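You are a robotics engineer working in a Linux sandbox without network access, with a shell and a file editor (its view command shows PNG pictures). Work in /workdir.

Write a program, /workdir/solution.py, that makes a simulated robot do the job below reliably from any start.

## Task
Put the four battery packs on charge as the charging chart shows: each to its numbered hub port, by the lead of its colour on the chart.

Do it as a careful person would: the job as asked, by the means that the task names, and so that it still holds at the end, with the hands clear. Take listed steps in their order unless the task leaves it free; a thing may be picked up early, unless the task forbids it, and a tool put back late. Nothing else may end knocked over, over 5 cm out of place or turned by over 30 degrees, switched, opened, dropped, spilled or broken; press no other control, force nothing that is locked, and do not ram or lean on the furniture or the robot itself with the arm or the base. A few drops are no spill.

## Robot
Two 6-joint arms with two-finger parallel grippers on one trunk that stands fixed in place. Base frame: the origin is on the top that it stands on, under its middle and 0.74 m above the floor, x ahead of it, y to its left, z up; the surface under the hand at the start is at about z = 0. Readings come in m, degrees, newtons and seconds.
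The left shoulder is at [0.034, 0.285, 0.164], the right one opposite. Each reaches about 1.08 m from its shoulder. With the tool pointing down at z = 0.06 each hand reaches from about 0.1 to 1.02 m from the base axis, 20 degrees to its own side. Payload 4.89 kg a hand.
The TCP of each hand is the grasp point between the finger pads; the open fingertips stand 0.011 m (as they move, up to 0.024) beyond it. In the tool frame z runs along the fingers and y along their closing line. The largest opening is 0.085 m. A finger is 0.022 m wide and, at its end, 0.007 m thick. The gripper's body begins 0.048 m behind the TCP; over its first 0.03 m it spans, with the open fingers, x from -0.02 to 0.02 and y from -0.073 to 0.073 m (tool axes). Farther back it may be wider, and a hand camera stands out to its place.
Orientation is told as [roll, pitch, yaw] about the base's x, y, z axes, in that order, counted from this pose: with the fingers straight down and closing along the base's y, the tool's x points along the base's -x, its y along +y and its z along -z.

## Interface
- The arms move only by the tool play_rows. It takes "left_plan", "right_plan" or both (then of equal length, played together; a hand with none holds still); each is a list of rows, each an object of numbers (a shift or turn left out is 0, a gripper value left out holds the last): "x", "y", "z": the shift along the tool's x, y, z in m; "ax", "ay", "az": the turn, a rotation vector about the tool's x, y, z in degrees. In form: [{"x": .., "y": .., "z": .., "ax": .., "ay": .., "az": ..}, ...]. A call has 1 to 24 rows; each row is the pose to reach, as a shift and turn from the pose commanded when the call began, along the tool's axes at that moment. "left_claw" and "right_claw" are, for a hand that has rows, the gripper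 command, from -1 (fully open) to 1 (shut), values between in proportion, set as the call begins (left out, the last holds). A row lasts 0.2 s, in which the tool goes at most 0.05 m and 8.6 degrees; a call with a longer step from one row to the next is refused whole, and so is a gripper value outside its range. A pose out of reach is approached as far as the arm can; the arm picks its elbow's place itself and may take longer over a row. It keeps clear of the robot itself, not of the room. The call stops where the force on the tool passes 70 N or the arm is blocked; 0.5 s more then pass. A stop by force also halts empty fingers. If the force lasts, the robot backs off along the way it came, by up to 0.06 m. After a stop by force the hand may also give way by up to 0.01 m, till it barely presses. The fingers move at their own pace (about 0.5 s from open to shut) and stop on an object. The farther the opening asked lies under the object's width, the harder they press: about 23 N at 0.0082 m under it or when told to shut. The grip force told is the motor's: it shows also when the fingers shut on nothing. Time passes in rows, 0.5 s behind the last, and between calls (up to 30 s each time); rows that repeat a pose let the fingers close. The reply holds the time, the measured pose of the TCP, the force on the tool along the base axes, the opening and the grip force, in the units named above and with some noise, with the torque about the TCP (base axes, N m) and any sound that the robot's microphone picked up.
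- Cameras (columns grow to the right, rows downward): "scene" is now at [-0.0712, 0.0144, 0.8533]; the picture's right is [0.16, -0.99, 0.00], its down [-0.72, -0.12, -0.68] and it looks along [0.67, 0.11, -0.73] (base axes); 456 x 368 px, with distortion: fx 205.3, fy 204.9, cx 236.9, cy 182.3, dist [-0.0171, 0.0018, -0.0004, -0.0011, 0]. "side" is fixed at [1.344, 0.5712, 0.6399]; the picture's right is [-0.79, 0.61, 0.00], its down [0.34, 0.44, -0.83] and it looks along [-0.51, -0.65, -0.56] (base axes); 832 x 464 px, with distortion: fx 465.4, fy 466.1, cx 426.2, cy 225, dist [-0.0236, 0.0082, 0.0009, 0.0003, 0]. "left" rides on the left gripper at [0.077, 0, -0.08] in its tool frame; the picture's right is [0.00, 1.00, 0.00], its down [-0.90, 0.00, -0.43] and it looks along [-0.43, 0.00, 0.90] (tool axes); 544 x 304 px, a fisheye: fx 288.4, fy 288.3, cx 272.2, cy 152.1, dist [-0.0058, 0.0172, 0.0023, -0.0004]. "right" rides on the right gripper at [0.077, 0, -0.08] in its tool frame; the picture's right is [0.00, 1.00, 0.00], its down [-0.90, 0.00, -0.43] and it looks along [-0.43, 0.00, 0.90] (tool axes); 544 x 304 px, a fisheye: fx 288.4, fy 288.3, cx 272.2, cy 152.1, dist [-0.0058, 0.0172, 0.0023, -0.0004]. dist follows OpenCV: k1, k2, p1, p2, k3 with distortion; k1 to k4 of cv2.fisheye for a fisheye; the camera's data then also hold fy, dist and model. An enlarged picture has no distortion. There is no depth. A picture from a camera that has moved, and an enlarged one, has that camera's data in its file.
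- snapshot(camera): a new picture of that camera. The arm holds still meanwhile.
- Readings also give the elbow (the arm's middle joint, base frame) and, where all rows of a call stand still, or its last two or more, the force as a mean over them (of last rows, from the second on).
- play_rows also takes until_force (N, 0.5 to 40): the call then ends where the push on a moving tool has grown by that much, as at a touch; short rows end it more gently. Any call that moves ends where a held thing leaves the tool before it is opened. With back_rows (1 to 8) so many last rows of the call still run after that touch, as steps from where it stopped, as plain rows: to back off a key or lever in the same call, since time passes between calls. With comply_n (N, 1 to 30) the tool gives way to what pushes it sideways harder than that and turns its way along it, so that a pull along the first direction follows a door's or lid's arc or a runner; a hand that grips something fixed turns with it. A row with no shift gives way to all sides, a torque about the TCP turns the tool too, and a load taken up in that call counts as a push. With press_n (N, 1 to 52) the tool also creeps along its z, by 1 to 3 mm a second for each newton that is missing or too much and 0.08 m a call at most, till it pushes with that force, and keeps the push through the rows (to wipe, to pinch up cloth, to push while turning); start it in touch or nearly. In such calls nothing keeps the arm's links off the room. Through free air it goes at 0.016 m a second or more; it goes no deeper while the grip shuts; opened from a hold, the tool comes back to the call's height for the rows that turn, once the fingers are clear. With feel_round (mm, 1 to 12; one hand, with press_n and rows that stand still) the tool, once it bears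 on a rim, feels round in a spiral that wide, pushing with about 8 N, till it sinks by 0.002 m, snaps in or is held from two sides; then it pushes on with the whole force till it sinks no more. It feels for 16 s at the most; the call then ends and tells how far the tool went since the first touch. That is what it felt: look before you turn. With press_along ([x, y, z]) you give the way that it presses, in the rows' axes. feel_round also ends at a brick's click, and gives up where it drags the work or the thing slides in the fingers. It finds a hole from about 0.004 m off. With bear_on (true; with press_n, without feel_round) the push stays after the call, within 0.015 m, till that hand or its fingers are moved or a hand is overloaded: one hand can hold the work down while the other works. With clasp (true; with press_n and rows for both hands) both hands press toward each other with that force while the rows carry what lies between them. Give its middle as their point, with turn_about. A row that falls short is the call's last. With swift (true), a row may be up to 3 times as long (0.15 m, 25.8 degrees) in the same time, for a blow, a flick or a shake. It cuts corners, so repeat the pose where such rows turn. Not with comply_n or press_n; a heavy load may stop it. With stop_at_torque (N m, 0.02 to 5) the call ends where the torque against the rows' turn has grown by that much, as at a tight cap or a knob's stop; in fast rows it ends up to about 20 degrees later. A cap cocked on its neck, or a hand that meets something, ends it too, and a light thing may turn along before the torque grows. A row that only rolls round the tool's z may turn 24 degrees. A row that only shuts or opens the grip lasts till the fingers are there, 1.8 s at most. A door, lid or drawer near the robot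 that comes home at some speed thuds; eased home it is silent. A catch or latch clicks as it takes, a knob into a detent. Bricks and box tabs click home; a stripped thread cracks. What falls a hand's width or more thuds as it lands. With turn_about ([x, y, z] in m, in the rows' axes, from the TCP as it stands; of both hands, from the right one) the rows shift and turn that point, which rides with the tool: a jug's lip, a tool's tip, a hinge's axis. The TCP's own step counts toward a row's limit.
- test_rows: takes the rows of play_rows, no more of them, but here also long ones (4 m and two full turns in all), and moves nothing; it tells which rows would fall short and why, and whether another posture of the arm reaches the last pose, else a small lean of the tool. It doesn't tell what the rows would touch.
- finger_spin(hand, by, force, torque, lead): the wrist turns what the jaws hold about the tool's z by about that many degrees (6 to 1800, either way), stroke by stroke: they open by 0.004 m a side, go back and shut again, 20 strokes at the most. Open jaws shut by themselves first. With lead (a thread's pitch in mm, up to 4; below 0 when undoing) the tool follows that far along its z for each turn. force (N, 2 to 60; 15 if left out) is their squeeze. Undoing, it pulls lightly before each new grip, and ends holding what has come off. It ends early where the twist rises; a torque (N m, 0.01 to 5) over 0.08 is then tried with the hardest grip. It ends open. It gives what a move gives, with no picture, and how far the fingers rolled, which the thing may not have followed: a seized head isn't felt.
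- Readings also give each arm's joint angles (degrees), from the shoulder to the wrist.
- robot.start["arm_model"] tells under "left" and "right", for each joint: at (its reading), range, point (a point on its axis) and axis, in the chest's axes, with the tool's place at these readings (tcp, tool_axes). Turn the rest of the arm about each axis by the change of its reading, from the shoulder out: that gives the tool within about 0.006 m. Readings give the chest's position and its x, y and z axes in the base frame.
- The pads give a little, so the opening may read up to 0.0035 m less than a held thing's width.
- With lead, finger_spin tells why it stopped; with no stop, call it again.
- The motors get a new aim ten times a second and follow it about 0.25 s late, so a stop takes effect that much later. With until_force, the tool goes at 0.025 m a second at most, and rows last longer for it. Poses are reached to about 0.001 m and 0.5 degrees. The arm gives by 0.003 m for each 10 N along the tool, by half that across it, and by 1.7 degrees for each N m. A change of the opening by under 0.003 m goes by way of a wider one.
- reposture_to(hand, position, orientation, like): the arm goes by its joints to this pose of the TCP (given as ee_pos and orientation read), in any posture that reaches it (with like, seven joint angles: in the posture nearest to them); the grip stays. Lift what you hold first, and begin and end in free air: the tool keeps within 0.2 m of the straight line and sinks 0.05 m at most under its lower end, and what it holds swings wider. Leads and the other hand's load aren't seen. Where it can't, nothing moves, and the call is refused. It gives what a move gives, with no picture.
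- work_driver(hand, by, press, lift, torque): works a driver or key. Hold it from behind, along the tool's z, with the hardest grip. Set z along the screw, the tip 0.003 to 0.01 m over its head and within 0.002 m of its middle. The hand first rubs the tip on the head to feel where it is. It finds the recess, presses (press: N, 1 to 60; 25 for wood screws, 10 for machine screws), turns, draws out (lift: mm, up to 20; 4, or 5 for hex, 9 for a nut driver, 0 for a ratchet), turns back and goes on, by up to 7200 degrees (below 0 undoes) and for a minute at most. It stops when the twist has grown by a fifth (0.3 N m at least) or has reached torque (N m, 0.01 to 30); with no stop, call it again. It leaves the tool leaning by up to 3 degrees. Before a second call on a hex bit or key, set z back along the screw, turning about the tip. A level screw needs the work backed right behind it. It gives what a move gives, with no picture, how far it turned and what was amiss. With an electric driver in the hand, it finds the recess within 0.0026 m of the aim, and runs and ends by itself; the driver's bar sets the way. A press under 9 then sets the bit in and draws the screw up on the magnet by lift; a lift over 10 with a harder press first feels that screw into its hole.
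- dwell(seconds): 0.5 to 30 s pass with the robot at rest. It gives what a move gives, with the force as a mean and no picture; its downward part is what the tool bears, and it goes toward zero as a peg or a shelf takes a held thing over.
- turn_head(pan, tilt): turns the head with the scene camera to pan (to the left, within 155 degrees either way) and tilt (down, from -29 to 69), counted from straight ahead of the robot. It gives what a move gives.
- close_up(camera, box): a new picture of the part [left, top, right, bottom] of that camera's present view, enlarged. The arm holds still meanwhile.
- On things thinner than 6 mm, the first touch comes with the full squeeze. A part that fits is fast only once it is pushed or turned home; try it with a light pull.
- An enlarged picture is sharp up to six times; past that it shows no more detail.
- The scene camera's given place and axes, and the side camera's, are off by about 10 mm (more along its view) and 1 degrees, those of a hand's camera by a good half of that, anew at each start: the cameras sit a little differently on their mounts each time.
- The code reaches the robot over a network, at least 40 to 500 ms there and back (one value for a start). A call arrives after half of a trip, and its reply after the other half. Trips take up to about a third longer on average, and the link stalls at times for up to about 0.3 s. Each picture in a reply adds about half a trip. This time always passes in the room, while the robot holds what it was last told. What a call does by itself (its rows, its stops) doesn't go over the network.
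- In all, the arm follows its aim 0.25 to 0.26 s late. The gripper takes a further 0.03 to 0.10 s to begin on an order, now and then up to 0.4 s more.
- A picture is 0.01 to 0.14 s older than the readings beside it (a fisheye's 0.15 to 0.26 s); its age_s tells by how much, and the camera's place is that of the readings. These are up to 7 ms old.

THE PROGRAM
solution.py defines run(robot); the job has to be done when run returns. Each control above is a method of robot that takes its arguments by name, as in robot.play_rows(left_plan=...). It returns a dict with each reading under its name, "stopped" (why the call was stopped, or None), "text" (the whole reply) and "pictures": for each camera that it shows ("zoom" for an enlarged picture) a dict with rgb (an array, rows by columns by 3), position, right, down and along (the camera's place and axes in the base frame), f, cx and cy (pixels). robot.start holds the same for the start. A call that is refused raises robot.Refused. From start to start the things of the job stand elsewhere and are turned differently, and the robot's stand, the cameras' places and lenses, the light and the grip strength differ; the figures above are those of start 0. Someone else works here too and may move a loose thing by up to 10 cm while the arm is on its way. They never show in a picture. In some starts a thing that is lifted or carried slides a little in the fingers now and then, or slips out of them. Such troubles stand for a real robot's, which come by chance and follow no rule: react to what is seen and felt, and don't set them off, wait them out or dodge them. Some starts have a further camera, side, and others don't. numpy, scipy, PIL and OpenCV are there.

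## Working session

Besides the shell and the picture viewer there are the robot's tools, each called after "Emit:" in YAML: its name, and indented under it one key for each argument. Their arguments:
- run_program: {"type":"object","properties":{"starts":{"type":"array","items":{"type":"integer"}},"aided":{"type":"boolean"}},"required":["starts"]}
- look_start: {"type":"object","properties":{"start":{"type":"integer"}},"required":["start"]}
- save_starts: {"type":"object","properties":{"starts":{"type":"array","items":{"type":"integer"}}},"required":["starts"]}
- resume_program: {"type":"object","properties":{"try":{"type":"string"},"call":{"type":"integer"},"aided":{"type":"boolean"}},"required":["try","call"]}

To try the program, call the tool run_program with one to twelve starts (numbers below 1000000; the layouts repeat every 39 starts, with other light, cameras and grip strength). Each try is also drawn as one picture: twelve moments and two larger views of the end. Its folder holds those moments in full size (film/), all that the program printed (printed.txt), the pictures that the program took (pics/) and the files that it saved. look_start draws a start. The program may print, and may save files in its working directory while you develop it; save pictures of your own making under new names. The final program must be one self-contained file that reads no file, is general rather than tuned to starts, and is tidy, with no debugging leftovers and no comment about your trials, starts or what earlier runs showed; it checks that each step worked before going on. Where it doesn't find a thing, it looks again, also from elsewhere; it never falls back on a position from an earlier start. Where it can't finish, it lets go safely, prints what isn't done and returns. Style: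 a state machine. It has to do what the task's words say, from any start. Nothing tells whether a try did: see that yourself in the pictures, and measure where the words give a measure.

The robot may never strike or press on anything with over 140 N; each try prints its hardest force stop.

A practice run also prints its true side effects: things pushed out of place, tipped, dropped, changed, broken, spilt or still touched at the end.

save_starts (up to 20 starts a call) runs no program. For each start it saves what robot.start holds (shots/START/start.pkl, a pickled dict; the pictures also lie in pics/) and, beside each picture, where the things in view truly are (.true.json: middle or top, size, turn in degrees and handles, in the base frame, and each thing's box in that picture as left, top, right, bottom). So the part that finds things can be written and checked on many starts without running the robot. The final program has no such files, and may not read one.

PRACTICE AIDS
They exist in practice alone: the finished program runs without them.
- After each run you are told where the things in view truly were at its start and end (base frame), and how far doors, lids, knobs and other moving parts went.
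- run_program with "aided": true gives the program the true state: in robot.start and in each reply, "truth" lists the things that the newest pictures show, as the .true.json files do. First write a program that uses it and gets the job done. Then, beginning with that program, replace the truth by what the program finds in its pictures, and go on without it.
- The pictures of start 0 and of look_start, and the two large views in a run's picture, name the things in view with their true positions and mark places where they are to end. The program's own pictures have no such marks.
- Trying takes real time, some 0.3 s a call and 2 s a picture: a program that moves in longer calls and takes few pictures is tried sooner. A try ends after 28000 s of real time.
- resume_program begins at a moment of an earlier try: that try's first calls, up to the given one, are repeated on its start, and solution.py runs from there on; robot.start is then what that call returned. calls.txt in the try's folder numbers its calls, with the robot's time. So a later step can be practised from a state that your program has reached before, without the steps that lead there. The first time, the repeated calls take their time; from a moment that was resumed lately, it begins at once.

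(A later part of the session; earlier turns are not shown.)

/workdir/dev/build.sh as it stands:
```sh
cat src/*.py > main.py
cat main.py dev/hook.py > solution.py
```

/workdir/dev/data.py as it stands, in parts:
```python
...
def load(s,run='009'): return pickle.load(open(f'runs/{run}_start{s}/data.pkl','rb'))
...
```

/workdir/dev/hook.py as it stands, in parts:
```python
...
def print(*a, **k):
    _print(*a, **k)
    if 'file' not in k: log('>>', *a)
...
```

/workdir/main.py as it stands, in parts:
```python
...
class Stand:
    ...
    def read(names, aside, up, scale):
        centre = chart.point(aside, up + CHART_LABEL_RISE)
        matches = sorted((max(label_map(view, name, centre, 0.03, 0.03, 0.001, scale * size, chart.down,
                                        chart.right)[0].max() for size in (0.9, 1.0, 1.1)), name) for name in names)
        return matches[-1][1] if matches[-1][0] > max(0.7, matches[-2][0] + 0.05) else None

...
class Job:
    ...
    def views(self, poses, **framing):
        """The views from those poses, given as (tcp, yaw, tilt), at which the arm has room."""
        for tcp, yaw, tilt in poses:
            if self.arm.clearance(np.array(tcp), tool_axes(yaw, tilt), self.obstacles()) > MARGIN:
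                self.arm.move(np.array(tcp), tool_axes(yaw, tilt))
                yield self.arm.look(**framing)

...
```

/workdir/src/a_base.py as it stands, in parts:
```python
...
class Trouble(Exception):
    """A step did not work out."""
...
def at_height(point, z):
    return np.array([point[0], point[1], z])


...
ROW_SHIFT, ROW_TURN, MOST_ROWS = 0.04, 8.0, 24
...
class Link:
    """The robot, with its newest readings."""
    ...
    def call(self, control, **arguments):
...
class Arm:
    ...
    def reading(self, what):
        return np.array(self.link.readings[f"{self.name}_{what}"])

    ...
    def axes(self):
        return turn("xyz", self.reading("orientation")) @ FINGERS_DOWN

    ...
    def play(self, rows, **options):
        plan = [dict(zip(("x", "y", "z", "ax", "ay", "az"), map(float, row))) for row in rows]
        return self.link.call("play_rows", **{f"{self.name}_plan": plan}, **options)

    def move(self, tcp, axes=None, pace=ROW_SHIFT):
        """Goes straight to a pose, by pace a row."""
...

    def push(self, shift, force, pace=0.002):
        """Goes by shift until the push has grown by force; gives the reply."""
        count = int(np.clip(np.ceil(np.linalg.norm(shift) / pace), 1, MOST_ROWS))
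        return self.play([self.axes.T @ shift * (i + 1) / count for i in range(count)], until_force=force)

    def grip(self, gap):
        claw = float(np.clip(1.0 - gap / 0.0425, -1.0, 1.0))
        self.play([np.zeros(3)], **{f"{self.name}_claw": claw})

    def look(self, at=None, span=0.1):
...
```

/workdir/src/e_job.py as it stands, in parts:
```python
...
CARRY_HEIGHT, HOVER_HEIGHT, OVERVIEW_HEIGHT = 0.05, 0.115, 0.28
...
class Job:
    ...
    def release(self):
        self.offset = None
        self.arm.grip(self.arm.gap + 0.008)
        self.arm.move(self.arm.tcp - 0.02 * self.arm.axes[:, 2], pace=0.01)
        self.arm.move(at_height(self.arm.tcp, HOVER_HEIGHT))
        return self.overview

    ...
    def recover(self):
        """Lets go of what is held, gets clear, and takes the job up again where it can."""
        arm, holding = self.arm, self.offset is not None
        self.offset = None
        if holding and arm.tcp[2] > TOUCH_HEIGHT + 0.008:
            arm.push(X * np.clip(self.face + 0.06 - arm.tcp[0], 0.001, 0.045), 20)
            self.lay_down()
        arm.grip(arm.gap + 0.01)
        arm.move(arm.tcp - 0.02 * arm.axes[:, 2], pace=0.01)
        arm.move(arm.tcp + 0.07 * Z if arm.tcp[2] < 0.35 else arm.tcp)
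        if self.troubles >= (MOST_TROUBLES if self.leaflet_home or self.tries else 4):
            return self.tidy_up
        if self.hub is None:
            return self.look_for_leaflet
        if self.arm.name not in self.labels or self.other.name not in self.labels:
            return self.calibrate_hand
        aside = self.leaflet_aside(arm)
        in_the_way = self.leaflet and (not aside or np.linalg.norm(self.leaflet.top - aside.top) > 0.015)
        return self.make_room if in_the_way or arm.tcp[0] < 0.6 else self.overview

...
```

```bash
cd /workdir && cat runs/010_start0/log.txt; ls runs/010_start0; cat src/c_labels.py
```

```text
[0 t=0] look_for_leaflet right
       Stand(top=array([ 0.2263, -0.0453,  0.262 ]), yaw=np.float64(182.5))
[8 t=10] look_for_station right
[13 t=17] calibrate_hand right
       [ 0.7099 -0.0498  0.06  ] 0.0018346246315375022 [-0.0013  0.0005  0.0023 -0.0027 -0.0159  0.0059] [0. 0. 0. 0. 0. 0.]
[32 t=47] read_plan right
>> chart: pack A by the green lead to port 2, pack B by the red lead to port 4, pack C by the yellow lead to port 3, pack D by the blue lead to port 6
[37 t=57] calibrate_hand left
       [ 0.71 -0.05  0.06] -0.05424669074787433 [-0.0013  0.0005  0.0023 -0.0027 -0.0159  0.0059] [ 0.0005  0.0029 -0.0043  0.0125  0.0062 -0.001 ]
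[57 t=92] make_room right
       Stand(top=array([0.2786, 0.0855, 0.262 ]), yaw=np.float64(183.5))
[77 t=126] overview right
      loose ['gL 0.854 -0.075 5 m0.88', 'gS 0.864 -0.198 4 m0.85', 'rL 0.778 -0.310 20 m0.90', 'rS 0.819 -0.427 21 m0.87', 'yS 0.843 0.234 -40 m0.86', 'bL 0.802 -0.003 3 m0.89', 'bS 0.792 0.121 2 m0.88'] seated []
[84 t=134] choose right
[84 t=134] inspect right
      large green plug [ 0.8539 -0.075   0.0045] yaw 5.0 m0.92 true [ 0.8537 -0.0749  0.005 ] yaw 5 tilt 90 z [0.0, 0.009] Grip(point=array([ 0.8598, -0.0745,  0.0045]), yaw=np.float64(4.972302790281333), tilt=10, width=0.016, direct=True)
[87 t=140] grasp right
      push 94 [ -0.  -0. -20.] 3 from [ 0.8565 -0.075   0.0418] went [ -0.8  -0.3 -16.4] F [-0.7  0.4  0.6] True gap 0.0259
      gap 0.0159 22.5 offset [-0.0024  0.     -0.0214]
       true [ 0.8537 -0.0749  0.005 ] yaw 4 tilt 90 z [0.0, 0.01] tcp [ 0.8562 -0.0746  0.0259] F [-0.5  0.4 -0.4]
[98 t=153] carry right
       true [ 0.7658 -0.103   0.051 ] yaw 0 tilt 90 z [0.046, 0.056] tcp [ 0.768  -0.1031  0.0721] F [-0.9 -0.2 -0.6]
[102 t=157] insert right
      ! 107 play_rows None ['heard: snap']
      push 107 [-19.5      0.0185  -0.    ] 16 from [ 0.7612 -0.1038  0.0499] went [-14.3   0.   -0.4] F [12.5  1.7 -0.3] False gap 0.0159
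[107 t=164] release right
      ! 109 play_rows stopped in row 3 (right hand): the force on the tool passed its limit at 70 N (the readings are from after the stop); the commanded pose is now the measured one []
>> release: stopped in row 3 (right hand): the force on the tool passed its limit at 70 N (the readings are from after the stop); the commanded pose is now the measured one
[109 t=167] recover right
[112 t=170] overview right
      loose ['gS 0.864 -0.198 4 m0.87', 'rL 0.778 -0.310 20 m0.91', 'rS 0.819 -0.427 21 m0.87', 'yS 0.843 0.234 -40 m0.87', 'bL 0.802 -0.003 3 m0.89', 'bS 0.793 0.121 2 m0.87'] seated ['gL']
[119 t=180] choose right
[119 t=180] inspect right
      large blue plug [ 0.8015 -0.0031  0.0045] yaw 3.4 m0.93 true [ 0.8017 -0.003   0.005 ] yaw 3 tilt 90 z [0.0, 0.009] Grip(point=array([ 0.8075, -0.0028,  0.0045]), yaw=np.float64(3.37611678958595), tilt=10, width=0.016, direct=True)
[122 t=184] grasp right
      push 127 [ -0.  -0. -20.] 3 from [ 0.8043 -0.0034  0.0415] went [ -0.6  -0.2 -16.1] F [-0.4 -0.1  1.1] True gap 0.0265
      gap 0.016 22.1 offset [-0.0023  0.     -0.0218]
       true [ 0.8017 -0.0049  0.005 ] yaw 4 tilt 90 z [0.0, 0.01] tcp [ 0.8039 -0.0046  0.0263] F [-0.4  0.5 -0.1]
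[131 t=196] carry right
       true [0.7658 0.04   0.052 ] yaw 0 tilt 90 z [0.047, 0.057] tcp [0.7676 0.04   0.0734] F [0.5 0.5 0.4]
[135 t=200] insert right
      ! 137 play_rows stopped in row 10 (right hand): the force on the tool changed by as much as was asked; the commanded pose now lies on the row's line, as far along as the tool got ['heard: snap']
      push 137 [-19.5      0.0185  -0.    ] 16 from [0.7614 0.04   0.0497] went [-14.7  -0.3   0. ] F [1.3 0.5 2.3] True gap 0.016
[137 t=204] release right
[140 t=208] overview right
      loose ['gS 0.864 -0.198 4 m0.87', 'rL 0.778 -0.310 20 m0.90', 'rS 0.819 -0.427 21 m0.87', 'yS 0.843 0.234 -40 m0.86', 'bS 0.792 0.121 3 m0.87'] seated ['bL', 'gL']
[147 t=218] choose right
[147 t=218] inspect right
      large red plug [ 0.7775 -0.3101  0.0045] yaw 20.2 m0.92 true [ 0.7777 -0.3097  0.005 ] yaw 20 tilt 90 z [0.0, 0.009] Grip(point=array([ 0.7832, -0.308 ,  0.0045]), yaw=np.float64(20.208243491668668), tilt=10, width=0.016, direct=True)
[150 t=225] grasp right
      push 154 [ -0.  -0. -20.] 3 from [ 0.7796 -0.3089  0.042 ] went [ -0.4   0.7 -16.7] F [-0.7 -0.2  1.2] True gap 0.0266
      gap 0.0159 22.6 offset [-0.0023  0.     -0.0219]
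       true [ 0.7767 -0.3087  0.005 ] yaw 20 tilt 90 z [0.0, 0.01] tcp [ 0.7793 -0.3082  0.0264] F [-0.5  0.1 -0.3]
[158 t=236] carry right
       true [ 0.7648 -0.032   0.049 ] yaw 0 tilt 90 z [0.044, 0.054] tcp [ 0.7675 -0.0319  0.0704] F [ 0.   0.1 -0.3]
[162 t=243] insert right
      ! 165 play_rows stopped in row 10 (right hand): the force on the tool changed by as much as was asked; the commanded pose now lies on the row's line, as far along as the tool got ['heard: snap']
      push 165 [-19.5      0.0185  -0.    ] 16 from [ 0.7614 -0.0319  0.0497] went [-14.5  -0.3   0.2] F [1.3 0.4 2.5] True gap 0.0159
[165 t=248] release right
[168 t=252] overview right
      loose ['gS 0.863 -0.199 5 m0.88', 'rS 0.819 -0.405 74 m0.88', 'yS 0.843 0.234 -39 m0.86', 'bS 0.792 0.121 2 m0.87'] seated ['bL', 'gL', 'rL']
[175 t=261] choose right
[175 t=261] inspect right
      small red plug [ 0.8196 -0.4048  0.0045] yaw 73.8 m0.88 true [ 0.8189 -0.4045  0.004 ] yaw 73 tilt 90 z [0.0, 0.009] Grip(point=array([ 0.8207, -0.4009,  0.0045]), yaw=np.float64(73.79968650785196), tilt=10, width=0.0125, direct=True)
[178 t=268] grasp right
      push 183 [ -0.  -0. -20.] 3 from [ 0.8195 -0.4054  0.0417] went [ -0.5  -0.9 -16. ] F [-1.1  0.2 -0.8] True gap 0.0219
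      gap 0.0129 22.8 offset [ 0.0015  0.     -0.0221]
       true [ 0.8199 -0.4045  0.004 ] yaw 74 tilt 90 z [0.0, 0.009] tcp [ 0.8191 -0.4062  0.0264] F [ 0.5  0.9 -0.1]
[187 t=281] carry right
       true [ 0.7605 -0.25    0.051 ] yaw 1 tilt 90 z [0.047, 0.056] tcp [ 0.7588 -0.2504  0.0734] F [ 0.   0.4 -0.2]
[191 t=287] insert right
      ! 196 play_rows None ['heard: snap']
      push 196 [-17.       0.0161  -0.    ] 16 from [ 0.7542 -0.25    0.0504] went [-12.8   0.    1.6] F [13.9  2.3 -2.7] False gap 0.0129
[196 t=294] release right
[199 t=297] overview right
      loose ['gS 0.864 -0.199 5 m0.86', 'yS 0.843 0.233 -39 m0.86', 'bS 0.793 0.120 3 m0.87'] seated ['bL', 'gL', 'rL', 'rS']
[206 t=306] choose right
[206 t=306] inspect right
      small green plug [ 0.8635 -0.1987  0.0045] yaw 5.5 m0.91 true [ 0.8635 -0.199   0.004 ] yaw 5 tilt 90 z [0.0, 0.009] Grip(point=array([ 0.8675, -0.1983,  0.0045]), yaw=np.float64(5.499617309150835), tilt=10, width=0.0125, direct=True)
[209 t=312] grasp right
      push 214 [ -0.  -0. -20.] 3 from [ 0.8627 -0.1987  0.0416] went [  0.2   0.7 -16. ] F [-0.2 -0.5  0.1] True gap 0.023
      gap 0.0126 22.4 offset [ 0.0005  0.     -0.0223]
       true [ 0.8635 -0.1971  0.004 ] yaw 6 tilt 90 z [0.0, 0.009] tcp [ 0.8628 -0.1969  0.0266] F [-0.2 -0.3  0.2]
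[218 t=323] carry right
       true [ 0.7655 -0.359   0.051 ] yaw 0 tilt 90 z [0.047, 0.056] tcp [ 0.7651 -0.3585  0.0734] F [ 0.1 -1.   0.1]
[222 t=328] insert right
      ! 227 play_rows None ['heard: snap']
      push 227 [-17.       0.0161  -0.    ] 16 from [ 0.7546 -0.3601  0.0503] went [-12.5  -0.3   1.4] F [14.1 -0.9 -2.3] False gap 0.0126
[227 t=335] release right
[230 t=339] overview right
      loose ['yS 0.843 0.234 -39 m0.86', 'bS 0.793 0.120 3 m0.88'] seated ['bL', 'gL', 'gS', 'rL', 'rS']
[237 t=347] choose right
[238 t=352] make_room left
       Stand(top=array([ 0.2728, -0.0911,  0.262 ]), yaw=np.float64(183.0))
[258 t=385] overview left
      loose ['yL 0.843 0.233 -39 m0.91', 'yS 0.919 0.331 -39 m0.87', 'bS 0.793 0.120 5 m0.89'] seated ['bL', 'gL', 'gS', 'rL', 'rS']
[262 t=390] choose left
[262 t=390] inspect left
      small blue plug [0.7927 0.1209 0.0045] yaw 4.1 m0.92 true [0.7935 0.12   0.004 ] yaw 4 tilt 90 z [0.0, 0.009] Grip(point=array([0.7967, 0.1212, 0.0045]), yaw=np.float64(4.145290973147922), tilt=10, width=0.0125, direct=True)
[265 t=394] grasp left
      push 270 [ -0.  -0. -20.] 3 from [0.7921 0.1207 0.0415] went [  0.8   0.1 -16. ] F [-0.3 -0.6  0.9] True gap 0.023
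      gap 0.0129 22.5 offset [ 0.      0.     -0.0224]
       true [0.7935 0.122  0.005 ] yaw 4 tilt 91 z [0.0, 0.009] tcp [0.7927 0.1216 0.0267] F [0.  0.5 1.3]
[274 t=406] carry left
       true [0.7625 0.259  0.05  ] yaw 0 tilt 91 z [0.045, 0.054] tcp [0.7617 0.2591 0.0715] F [-0.1  0.2  0.5]
[278 t=411] insert left
      ! 280 play_rows stopped in row 9 (left hand): the force on the tool changed by as much as was asked; the commanded pose now lies on the row's line, as far along as the tool got ['heard: snap']
      push 280 [-17.       0.0161  -0.    ] 16 from [0.7549 0.2599 0.0505] went [-12.4   0.5  -0.6] F [ 2.8 -1.3 -0.4] True gap 0.0129
[280 t=416] release left
[283 t=419] overview left
      loose ['yS 0.919 0.331 -39 m0.85', 'yL 0.843 0.230 -32 m0.80'] seated ['bL', 'bS', 'gL', 'gS', 'rL', 'rS']
[287 t=423] choose left
[287 t=423] inspect left
      small yellow plug [0.9194 0.3316 0.0045] yaw -38.8 m0.89 true [0.9196 0.3303 0.004 ] yaw -38 tilt 90 z [0.0, 0.009] Grip(point=array([0.9226, 0.3291, 0.0045]), yaw=np.float64(-38.7906572729097), tilt=10, width=0.0125, direct=True)
[290 t=428] grasp left
      push 295 [ -0.  -0. -20.] 3 from [0.9196 0.331  0.0423] went [  1.7   0.3 -16.9] F [-0.6 -0.1 -0.4] True gap 0.0227
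      gap 0.013 22.5 offset [-0.0016  0.     -0.0221]
       true [0.9206 0.3313 0.005 ] yaw -39 tilt 90 z [0.0, 0.009] tcp [0.9209 0.331  0.0263] F [-0.3 -0.1  0.6]
[299 t=440] carry left
       true [0.7625 0.15   0.051 ] yaw -1 tilt 90 z [0.047, 0.056] tcp [0.7631 0.1505 0.0734] F [-0.1  0.1 -0.7]
[303 t=446] insert left
      ! 308 play_rows None ['heard: snap']
      push 308 [-17.       0.0161  -0.    ] 16 from [0.7563 0.1512 0.0493] went [-13.   -0.7   1.1] F [11.8 -2.7 -1.8] False gap 0.013
[308 t=452] release left
[311 t=456] overview left
      loose ['yL 0.842 0.230 -37 m0.79'] seated ['bL', 'bS', 'gL', 'gS', 'rL', 'rS', 'yS']
[315 t=461] choose left
[315 t=461] inspect left
      large yellow plug [0.8422 0.2324 0.0045] yaw -38.8 m0.86 true [0.8426 0.2325 0.005 ] yaw -41 tilt 90 z [0.0, 0.009] Grip(point=array([0.8375, 0.2361, 0.0045]), yaw=np.float64(-38.75661032469873), tilt=10, width=0.016, direct=False)
[318 t=465] grasp left
      push 323 [ -0.  -0. -20.] 3 from [0.8346 0.2386 0.0422] went [  1.2  -0.1 -16.8] F [0.3 0.9 0.5] True gap 0.0261
      gap 0.016 23.1 offset [ 0.008  -0.     -0.0221]
       true [0.8426 0.2315 0.005 ] yaw -38 tilt 89 z [0.0, 0.01] tcp [0.836  0.2374 0.0266] F [0.2 0.2 0.3]
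[327 t=478] shift left
[330 t=483] lay_down left
      push 332 [ -0.  -0. -20.] 3 from [0.8054 0.1664 0.0403] went [  0.5   1.  -13.7] F [-0.4 -0.2  0.7] True gap 0.016
[332 t=486] release left
[335 t=490] overview left
      loose ['yL 0.810 0.167 -21 m0.79'] seated ['bL', 'bS', 'gL', 'gS', 'rL', 'rS', 'yS']
[339 t=494] choose left
[339 t=494] inspect left
      large yellow plug [0.8103 0.1677 0.0045] yaw -22.9 m0.84 true [0.8097 0.1677 0.005 ] yaw -23 tilt 90 z [0.0, 0.009] Grip(point=array([0.8546, 0.1488, 0.002 ]), yaw=np.float64(-24.33977367055661), tilt=10, width=0.004, direct=False)
[342 t=498] grasp left
      push 347 [ -0.  -0. -20.] 3 from [0.8509 0.1499 0.0412] went [ -1.3  -0.6 -15.4] F [ 0.  -0.3  0.5] True gap 0.0139
      gap 0.003 23.1 offset [-0.0434  0.0006 -0.0213]
       true [0.8097 0.1677 0.005 ] yaw -24 tilt 90 z [0.0, 0.009] tcp [0.8496 0.1493 0.0258] F [1.4 0.2 0.3]
[350 t=509] shift left
[353 t=513] lay_down left
      push 355 [ -0.  -0. -20.] 3 from [0.8579 0.1031 0.0404] went [  1.9  -0.7 -14.8] F [ 0.2 -0.6  0.3] True gap 0.003
[355 t=517] release left
[358 t=520] overview left
      loose ['yL 0.815 0.104 -3 m0.91'] seated ['bL', 'bS', 'gL', 'gS', 'rL', 'rS', 'yS']
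[362 t=524] choose left
[362 t=524] inspect left
      large yellow plug [0.8161 0.1045 0.0045] yaw -2.7 m0.93 true [0.8157 0.104  0.005 ] yaw -3 tilt 90 z [0.0, 0.009] Grip(point=array([0.8221, 0.1043, 0.0045]), yaw=np.float64(-2.663120193916768), tilt=10, width=0.016, direct=True)
[365 t=529] grasp left
      push 370 [ -0.  -0. -20.] 3 from [0.818  0.1044 0.0419] went [ -0.1   0.5 -16.6] F [-0.4 -0.6  0.9] True gap 0.0262
      gap 0.016 22.6 offset [-0.0019  0.     -0.0219]
       true [0.8157 0.105  0.005 ] yaw -3 tilt 90 z [0.0, 0.01] tcp [0.818  0.1053 0.0264] F [ 0.1  0.3 -0.9]
[374 t=540] carry left
       true [ 0.7668 -0.069   0.051 ] yaw 0 tilt 90 z [0.046, 0.055] tcp [ 0.7685 -0.0691  0.0721] F [ 0.4 -0.2 -0.4]
[378 t=546] insert left
      ! 383 play_rows stopped in row 10 (left hand): the force on the tool changed by as much as was asked; the commanded pose now lies on the row's line, as far along as the tool got ['heard: snap']
      push 383 [-19.5      0.0185  -0.    ] 16 from [ 0.7609 -0.069   0.0505] went [-14.6   1.4  -0.5] F [ 2.3 -0.7  0.3] True gap 0.016
[383 t=553] release left
[386 t=557] overview left
      loose [] seated ['bL', 'bS', 'gL', 'gS', 'rL', 'rS', 'yL', 'yS']
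[390 t=562] choose left
[390 t=562] tidy_up left
       Stand(top=array([ 0.2319, -0.0463,  0.262 ]), yaw=np.float64(182.5))
>> all four packs are on charge
calls.txt
film
film.png
log.txt
pics
printed.txt
solution.py
views.pkl
DIGITS, LETTERS = "123456", "ABCD"
PORT_PITCH, SOCKET_HEIGHT = 0.036, 0.028
HUB_TOP, PACK_TOP = 0.060, 0.041
DIGIT_SETBACK, LETTER_SETBACK = 0.020, 0.0345


def parse_shapes(text, names, pixel):
    rows = [line.split() for line in text.strip().splitlines()]
    return {name: (np.pad(np.float32([[".+#".index(c) for c in row[i]] for row in rows]), 1), pixel)
            for i, name in enumerate(names)}


SHAPES = {**parse_shapes(DIGIT_SHAPES, DIGITS, 0.0015), **parse_shapes(LETTER_SHAPES, LETTERS, 0.002)}


def label_map(view, name, centre, rows, columns, step, scale=1.0, down=X, right=Y):
    """How well the label matches at each point of a flat patch; gives the matches and the points."""
    shape, pixel = SHAPES[name]
    size = np.round(np.array(shape.shape) * pixel * scale / step).astype(int)
    template = cv2.resize(shape, tuple(size[::-1]), interpolation=cv2.INTER_CUBIC)
    points = grid(centre, rows, columns, step, down, right)
    span = (np.array(points.shape[:2]) + size - 1) * step
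    grey = view.sample(grid(centre, *span, step, down, right)).mean(axis=-1)
    match = cv2.matchTemplate(grey, template, cv2.TM_CCOEFF_NORMED)
    return (np.abs(match) if name in LETTERS else match), points


def peak(values, points):
    """The highest value and its point, refined between the pixels."""
    row, column = np.unravel_index(np.argmax(values[1:-1, 1:-1]), np.array(values.shape) - 2)
    near, around = values[row:row + 3, column:column + 3], points[row:row + 3, column:column + 3]
    point = around[1, 1].copy()
    for (before, middle, after), way in ((near[:, 1], around[2, 1] - point), (near[1], around[1, 2] - point)):
        point += way * np.clip((after - before) / max(2 * (2 * middle - before - after), 1e-9), -1, 1)
    return near[1, 1], point


def find_label(view, name, near, reach=0.022):
    """The middle of a label on the hub or a pack, or None."""
    match, point = peak(*label_map(view, name, near, 2 * reach, 2 * reach, 0.0005))
    return point if match > 0.85 else None


def port_offset(digit):
    return (DIGITS.index(digit) - (len(DIGITS) - 1) / 2) * PORT_PITCH


def find_hub(view):
    """The middle of the hub's row of digits, or None."""
    centre = at_height(view.camera()[0], HUB_TOP)
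    maps = [label_map(view, digit, centre + port_offset(digit) * Y, 0.4, 0.9, 0.001)[0] for digit in DIGITS]
    clearest = np.sort(maps, axis=0)[2:].mean(axis=0)
    match, point = peak(clearest, grid(centre, 0.4, 0.9, 0.001))
    return point if match > 0.7 else None


def find_packs(view, hub):
    """The letters of the packs in line with the hub, as far as the view shows them."""
    centre = at_height(hub, PACK_TOP)
    found = {name: peak(*label_map(view, name, centre, 0.12, 1.0, 0.001)) for name in LETTERS}
    return {name: point for name, (match, point) in found.items() if match > 0.87}


def calibrate(views, labels):
    """Fits the camera's mount, the hub and the letters to views from several sides.

    Gives the mount, the hub's yaw and the places of the labels that were seen twice or more.
    """
    for _ in range(2):
        sightings = [(view, name, find_label(view, name, near)) for view in views for name, near in labels.items()]
        rays = [(view, name, (point - view.camera()[0]) @ view.camera()[1])
                for view, name, point in sightings if point is not None]
        names = [name for _, name, _ in rays]
        letters = [name for name in LETTERS if names.count(name) >= 2]
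        rays = [ray for ray in rays if ray[1] in DIGITS or ray[1] in letters]
        if len({id(view) for view, _, _ in rays}) < len(views) - 1 or len(rays) < 3 * len(views):
            raise Trouble("too few labels were seen to calibrate the hand's camera")

        def places(values):
            hub, across = at_height(values[6:8], HUB_TOP), heading(values[8] + 90)
            return {**{digit: hub + port_offset(digit) * across for digit in DIGITS},
                    **{name: at_height(values[9 + 2 * i:], PACK_TOP) for i, name in enumerate(letters)}}

        def misses(values):
            where, found = places(values), [values[:3] / 0.02, values[3:6] / 0.05]
            for view, name, ray in rays:
                view.mount = values[:6]
                place, axes = view.camera()
                found.append((view.slide_to_height(place + axes @ ray, where[name][2]) - where[name])[:2] * 1000)
            return np.concatenate(found)

        hub = np.mean([labels[digit] for digit in DIGITS], axis=0)
        guess = np.concatenate([views[0].mount, hub[:2], [0.0], *(labels[name][:2] for name in letters)])
        fit = least_squares(misses, guess, loss="soft_l1", f_scale=0.3, x_scale="jac")
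        labels = {**labels, **places(fit.x)}
        for view in views:
            view.mount = fit.x[:6]
    if np.median(np.abs(fit.fun)) > 0.6:
        raise Trouble("the views of the hub do not agree")
    return fit.x[:6], fit.x[8], places(fit.x)
```

```bash
cd /workdir && sed -n 100,114p runs/010_start0/calls.txt | cut -c1-400; ls runs/010_start0/film | head -20; python3 - <<'E'
import pickle
V=pickle.load(open('runs/010_start0/views.pkl','rb'))
print(list(V))
E
```

```text
100 156.2 s play_rows
101 157.3 s dwell
102 157.5 s close_up
103 158.7 s play_rows
104 159.7 s play_rows
105 160.6 s play_rows
106 161.4 s play_rows
107 164.1 s play_rows
108 165.7 s play_rows
109 167.1 s play_rows
110 168.2 s play_rows
111 169.3 s play_rows
112 170.4 s play_rows
113 172.1 s play_rows
114 174.2 s play_rows
00_0s.png
01_23s.png
02_57s.png
03_84s.png
04_111s.png
05_142s.png
06_189s.png
07_236s.png
08_296s.png
09_372s.png
10_488s.png
11_596s.png
['008_look_for_leaflet', '013_look_for_station', '016_calibrate_hand', '019_calibrate_hand', '022_calibrate_hand', '025_calibrate_hand', '028_calibrate_hand', '031_calibrate_hand', '035_read_plan', '040_calibrate_hand', '043_calibrate_hand', '046_calibrate_hand', '049_calibrate_hand', '052_calibrate_hand', '055_calibrate_hand', '063_make_room', '075_make_room', '081_overview', '084_overview', '087_inspect', '098_grasp_held', '102_carry_held', '116_overview', '119_overview', '122_inspect', '131_grasp_held', '135_carry_held', '144_overview', '147_overview', '150_inspect', '158_grasp_held', '162_carry_held', '172_overview', '175_overview', '178_inspect', '187_grasp_held', '191_carry_held', '203_overview', '206_overview', '209_inspect', '218_grasp_held', '222_carry_held', '234_overview', '237_overview', '244_make_room', '256_make_room', '262_overview',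 '265_inspect', '274_grasp_held', '278_carry_held', '287_overview', '290_inspect', '299_grasp_held', '303_carry_held', '315_overview', '318_inspect', '327_grasp_held', '339_overview', '342_inspect', '350_grasp_held', '362_overview', '365_inspect', '374_grasp_held', '378_carry_held', '390_overview', '395_tidy_up', '407_tidy_up']
```

View /workdir/runs/010_start0/film.png

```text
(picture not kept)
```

```bash
cd /workdir && cat src/a_base.py > solution.py && cat >> solution.py <<'E'

def run(robot):
    np.set_printoptions(precision=4, suppress=True)
    link = Link(robot)
    print(robot.start['text'][:600])
    class A(Arm):
        def __init__(s, link, name):
            s.link, s.name, s.side, s.mount = link, name, -1, np.zeros(6)
    a = A(link, 'right')
    def show(t): print(t, a.tcp, a.reading('orientation'), a.reading('wrist_force'), a.reading('ft_torque'), a.gap, link.readings['stopped'] if 'stopped' in link.readings else '')
    show('start')
    a.grip(a.gap + 0.008); show('open')
    for i in range(10):
        a.play([[0, 0, -0.002]]); show('up %d' % i)
        if np.linalg.norm(a.reading('wrist_force')) > 30: break
    link.call('snapshot', camera='right')
    try: link.call('close_up', camera='side', box=[330, 100, 530, 300])
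    except Trouble as e: print(e)
E
```

```text
(no output)
```

Emit:
resume_program:
  try: "010_start0"
  call: 107

```text
start 0: the program ran to its end; ended at 173 s after 13 calls; force stops 0; side effects: sb leaflet was pushed out of place; picture: runs/011_start0/film.png
truly, at the start (base frame, m): green lead middle [0.982, -0.126, 0.002]; large green plug middle [0.853, -0.075, 0.005], turned 95.0 degrees; small green plug middle [0.864, -0.199, 0.004], turned 95.0 degrees; red lead middle [0.914, -0.327, 0.002]; large red plug middle [0.777, -0.31, 0.005], turned 110.0 degrees; small red plug middle [0.82, -0.427, 0.004], turned 110.0 degrees; yellow lead middle [0.978, 0.205, 0.002]; large yellow plug middle [0.843, 0.233, 0.005], turned 52.0 degrees; small yellow plug middle [0.92, 0.33, 0.004], turned 52.0 degrees; blue lead middle [0.92, 0.066, 0.002]; large blue plug middle [0.801, -0.003, 0.005], turned 93.0 degrees; small blue plug middle [0.794, 0.12, 0.004], turned 93.0 degrees; battery pack middle [0.66, 0.15, 0.028], turned 90.0 degrees; charging chart middle [0.471, -0.021, 0.133], turned 92.0 degrees; battery pack middle [0.66, 0.26, 0.028], turned 90.0 degrees; battery pack middle [0.66, -0.25, 0.028], turned 90.0 degrees
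truly, at the end (base frame, m): green lead middle [0.916, -0.116, 0.007]; large green plug middle [0.744, -0.104, 0.028], turned 90.0 degrees; small green plug middle [0.864, -0.199, 0.004], turned 95.0 degrees; red lead middle [0.914, -0.327, 0.002]; large red plug middle [0.777, -0.31, 0.005], turned 110.0 degrees; small red plug middle [0.82, -0.427, 0.004], turned 110.0 degrees; yellow lead middle [0.978, 0.205, 0.002]; large yellow plug middle [0.843, 0.233, 0.005], turned 52.0 degrees; small yellow plug middle [0.92, 0.33, 0.004], turned 52.0 degrees; blue lead middle [0.92, 0.066, 0.002]; large blue plug middle [0.801, -0.003, 0.005], turned 93.0 degrees; small blue plug middle [0.794, 0.12, 0.004], turned 93.0 degrees; battery pack middle [0.66, -0.25, 0.028], turned 90.0 degrees; battery pack middle [0.66, 0.15, 0.028], turned 90.0 degrees; battery pack middle [0.66, -0.36, 0.028], turned 90.0 degrees; charging chart middle [0.471, -0.021, 0.133], turned 92.0 degrees
truly, parts that move: brown snack box left back ear turns from 90 (shut) to 0 (open) degrees: 0 at the start, 0 to 0 on the way, 0 at the end; brown snack box left side turns from 90 (shut) to 0 (open) degrees: 0 at the start, 0 to 0 on the way, 0 at the end
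time_s: 161.7
left_ee_pos: [0.5606, 0.2705, 0.4005]
left_orientation: [0.1, 0.1, 0.3]
left_wrist_force: [0.1, 0.5, -0.5]
left_ft_torque: [-0.01, 0.03, -0.02]
left_finger_gap: 0.0851
left_finger_force: 0.0
left_joint angles: [1.8, 2.3, 0.0, 79.8, 82.0, 90.1, 2.1]
left_elbow: [0.0758, 0.4118, 0.5898]
right_ee_pos: [0.7466, -0.1039, 0.0493]
right_orientation: [0.2, -10.6, 0.0]
right_wrist_force: [13.1, 1.1, -1.0]
right_ft_torque: [0.01, -0.32, -0.01]
right_finger_gap: 0.0163
right_finger_force: 22.7
right_joint angles: [15.4, 40.7, 0.0, 82.8, 133.8, 92.6, 15.2]
right_elbow: [0.3259, -0.341, 0.485
start [ 0.7466 -0.1039  0.0493] [  0.2 -10.6   0. ] [13.1  1.1 -1. ] [ 0.01 -0.32 -0.01] 0.0163 None
open [ 0.7466 -0.1039  0.0493] [  0.2 -10.6   0. ] [-0.2 -0.1 -0.5] [-0.01  0.01 -0.02] 0.0243 None
up 0 [ 0.7431 -0.1034  0.0498] [ 0.  -9.9  0. ] [ 4.6 -1.7 -1.3] [0.09 0.04 0.04] 0.0243 None
up 1 [ 0.7428 -0.1028  0.0504] [ 0.  -9.9  0. ] [ 6.3 -0.4 -4.6] [-0.01 -0.05  0.03] 0.0243 None
up 2 [ 0.7425 -0.1027  0.0513] [ 0.  -9.9  0. ] [ 9.5 -0.4 -4.8] [-0.01  0.05  0.03] 0.0243 None
up 3 [ 0.7421 -0.1027  0.0542] [ 0.  -9.9  0. ] [ 2.8  0.4 -0.5] [0.03 0.09 0.  ] 0.0243 None
up 4 [ 0.7417 -0.1027  0.0568] [ 0.  -9.9  0. ] [ 3.8 -0.6 -2.6] [ 0.01 -0.02  0.03] 0.0243 None
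up 5 [ 0.7414 -0.1022  0.0586] [ 0.  -9.8  0. ] [ 7.   0.2 -3.4] [ 0.04 -0.03  0.11] 0.0243 None
up 6 [ 0.7411 -0.1027  0.0604] [  0. -10.   0.] [ 9.4 -0.4 -5.8] [ 0.01 -0.15 -0.01] 0.0243 None
up 7 [ 0.7408 -0.1027  0.0627] [ 0.  -9.9  0. ] [ 2.8 -0.1 -1.5] [ 0.01  0.01 -0.05] 0.0243 None
up 8 [ 0.7403 -0.1024  0.0653] [ 0.  -9.9  0. ] [ 4.6 -0.7 -3.1] [-0.01 -0.09  0.02] 0.0243 None
up 9 [ 0.7398 -0.1028  0.0662] [  0.  -10.1   0. ] [ 8.8  1.1 -4.8] [-0.03 -0.15 -0.04] 0.0243 None
```

```bash
cd /workdir && python3 - <<'E'
import re
p='src/a_base.py'; s=open(p).read()
old=s[s.index('    def push(self'):s.index('    def grip(self')]
new='''    def push(self, shift, force, pace=0.002):
        """Goes by shift till the push has grown by force, and stops pressing there; gives the reply."""
        goal, count = self.tcp + shift, int(np.clip(np.ceil(np.linalg.norm(shift) / pace), 1, MOST_ROWS))
        reply = self.play([self.axes.T @ shift * (i + 1) / count for i in range(count)], until_force=force)
        if not reply["stopped"] and np.linalg.norm(self.tcp - goal) > 0.002:
            self.play([self.axes.T @ (self.tcp - goal)])
        return reply

'''
s=s.replace(old,new); open(p,'w').write(s)
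p='src/e_job.py'; s=open(p).read()
s=s.replace('''        self.arm.move(self.arm.tcp - 0.02 * self.arm.axes[:, 2], pace=0.01)
        self.arm.move(at_height(self.arm.tcp, HOVER_HEIGHT))
        return self.overview''','''        if self.arm.push(0.025 * Z, 6, pace=0.005)["stopped"]:
            raise Trouble("the fingers caught on something")
        self.arm.move(at_height(self.arm.tcp, HOVER_HEIGHT))
        return self.overview''')
s=s.replace('''        arm.move(arm.tcp - 0.02 * arm.axes[:, 2], pace=0.01)
        arm.move(arm.tcp + 0.07 * Z if''','''        arm.push(0.025 * Z, 10, pace=0.005)
        arm.move(arm.tcp + 0.07 * Z if''')
open(p,'w').write(s)
E
sh dev/build.sh
```

```text
(no output)
```

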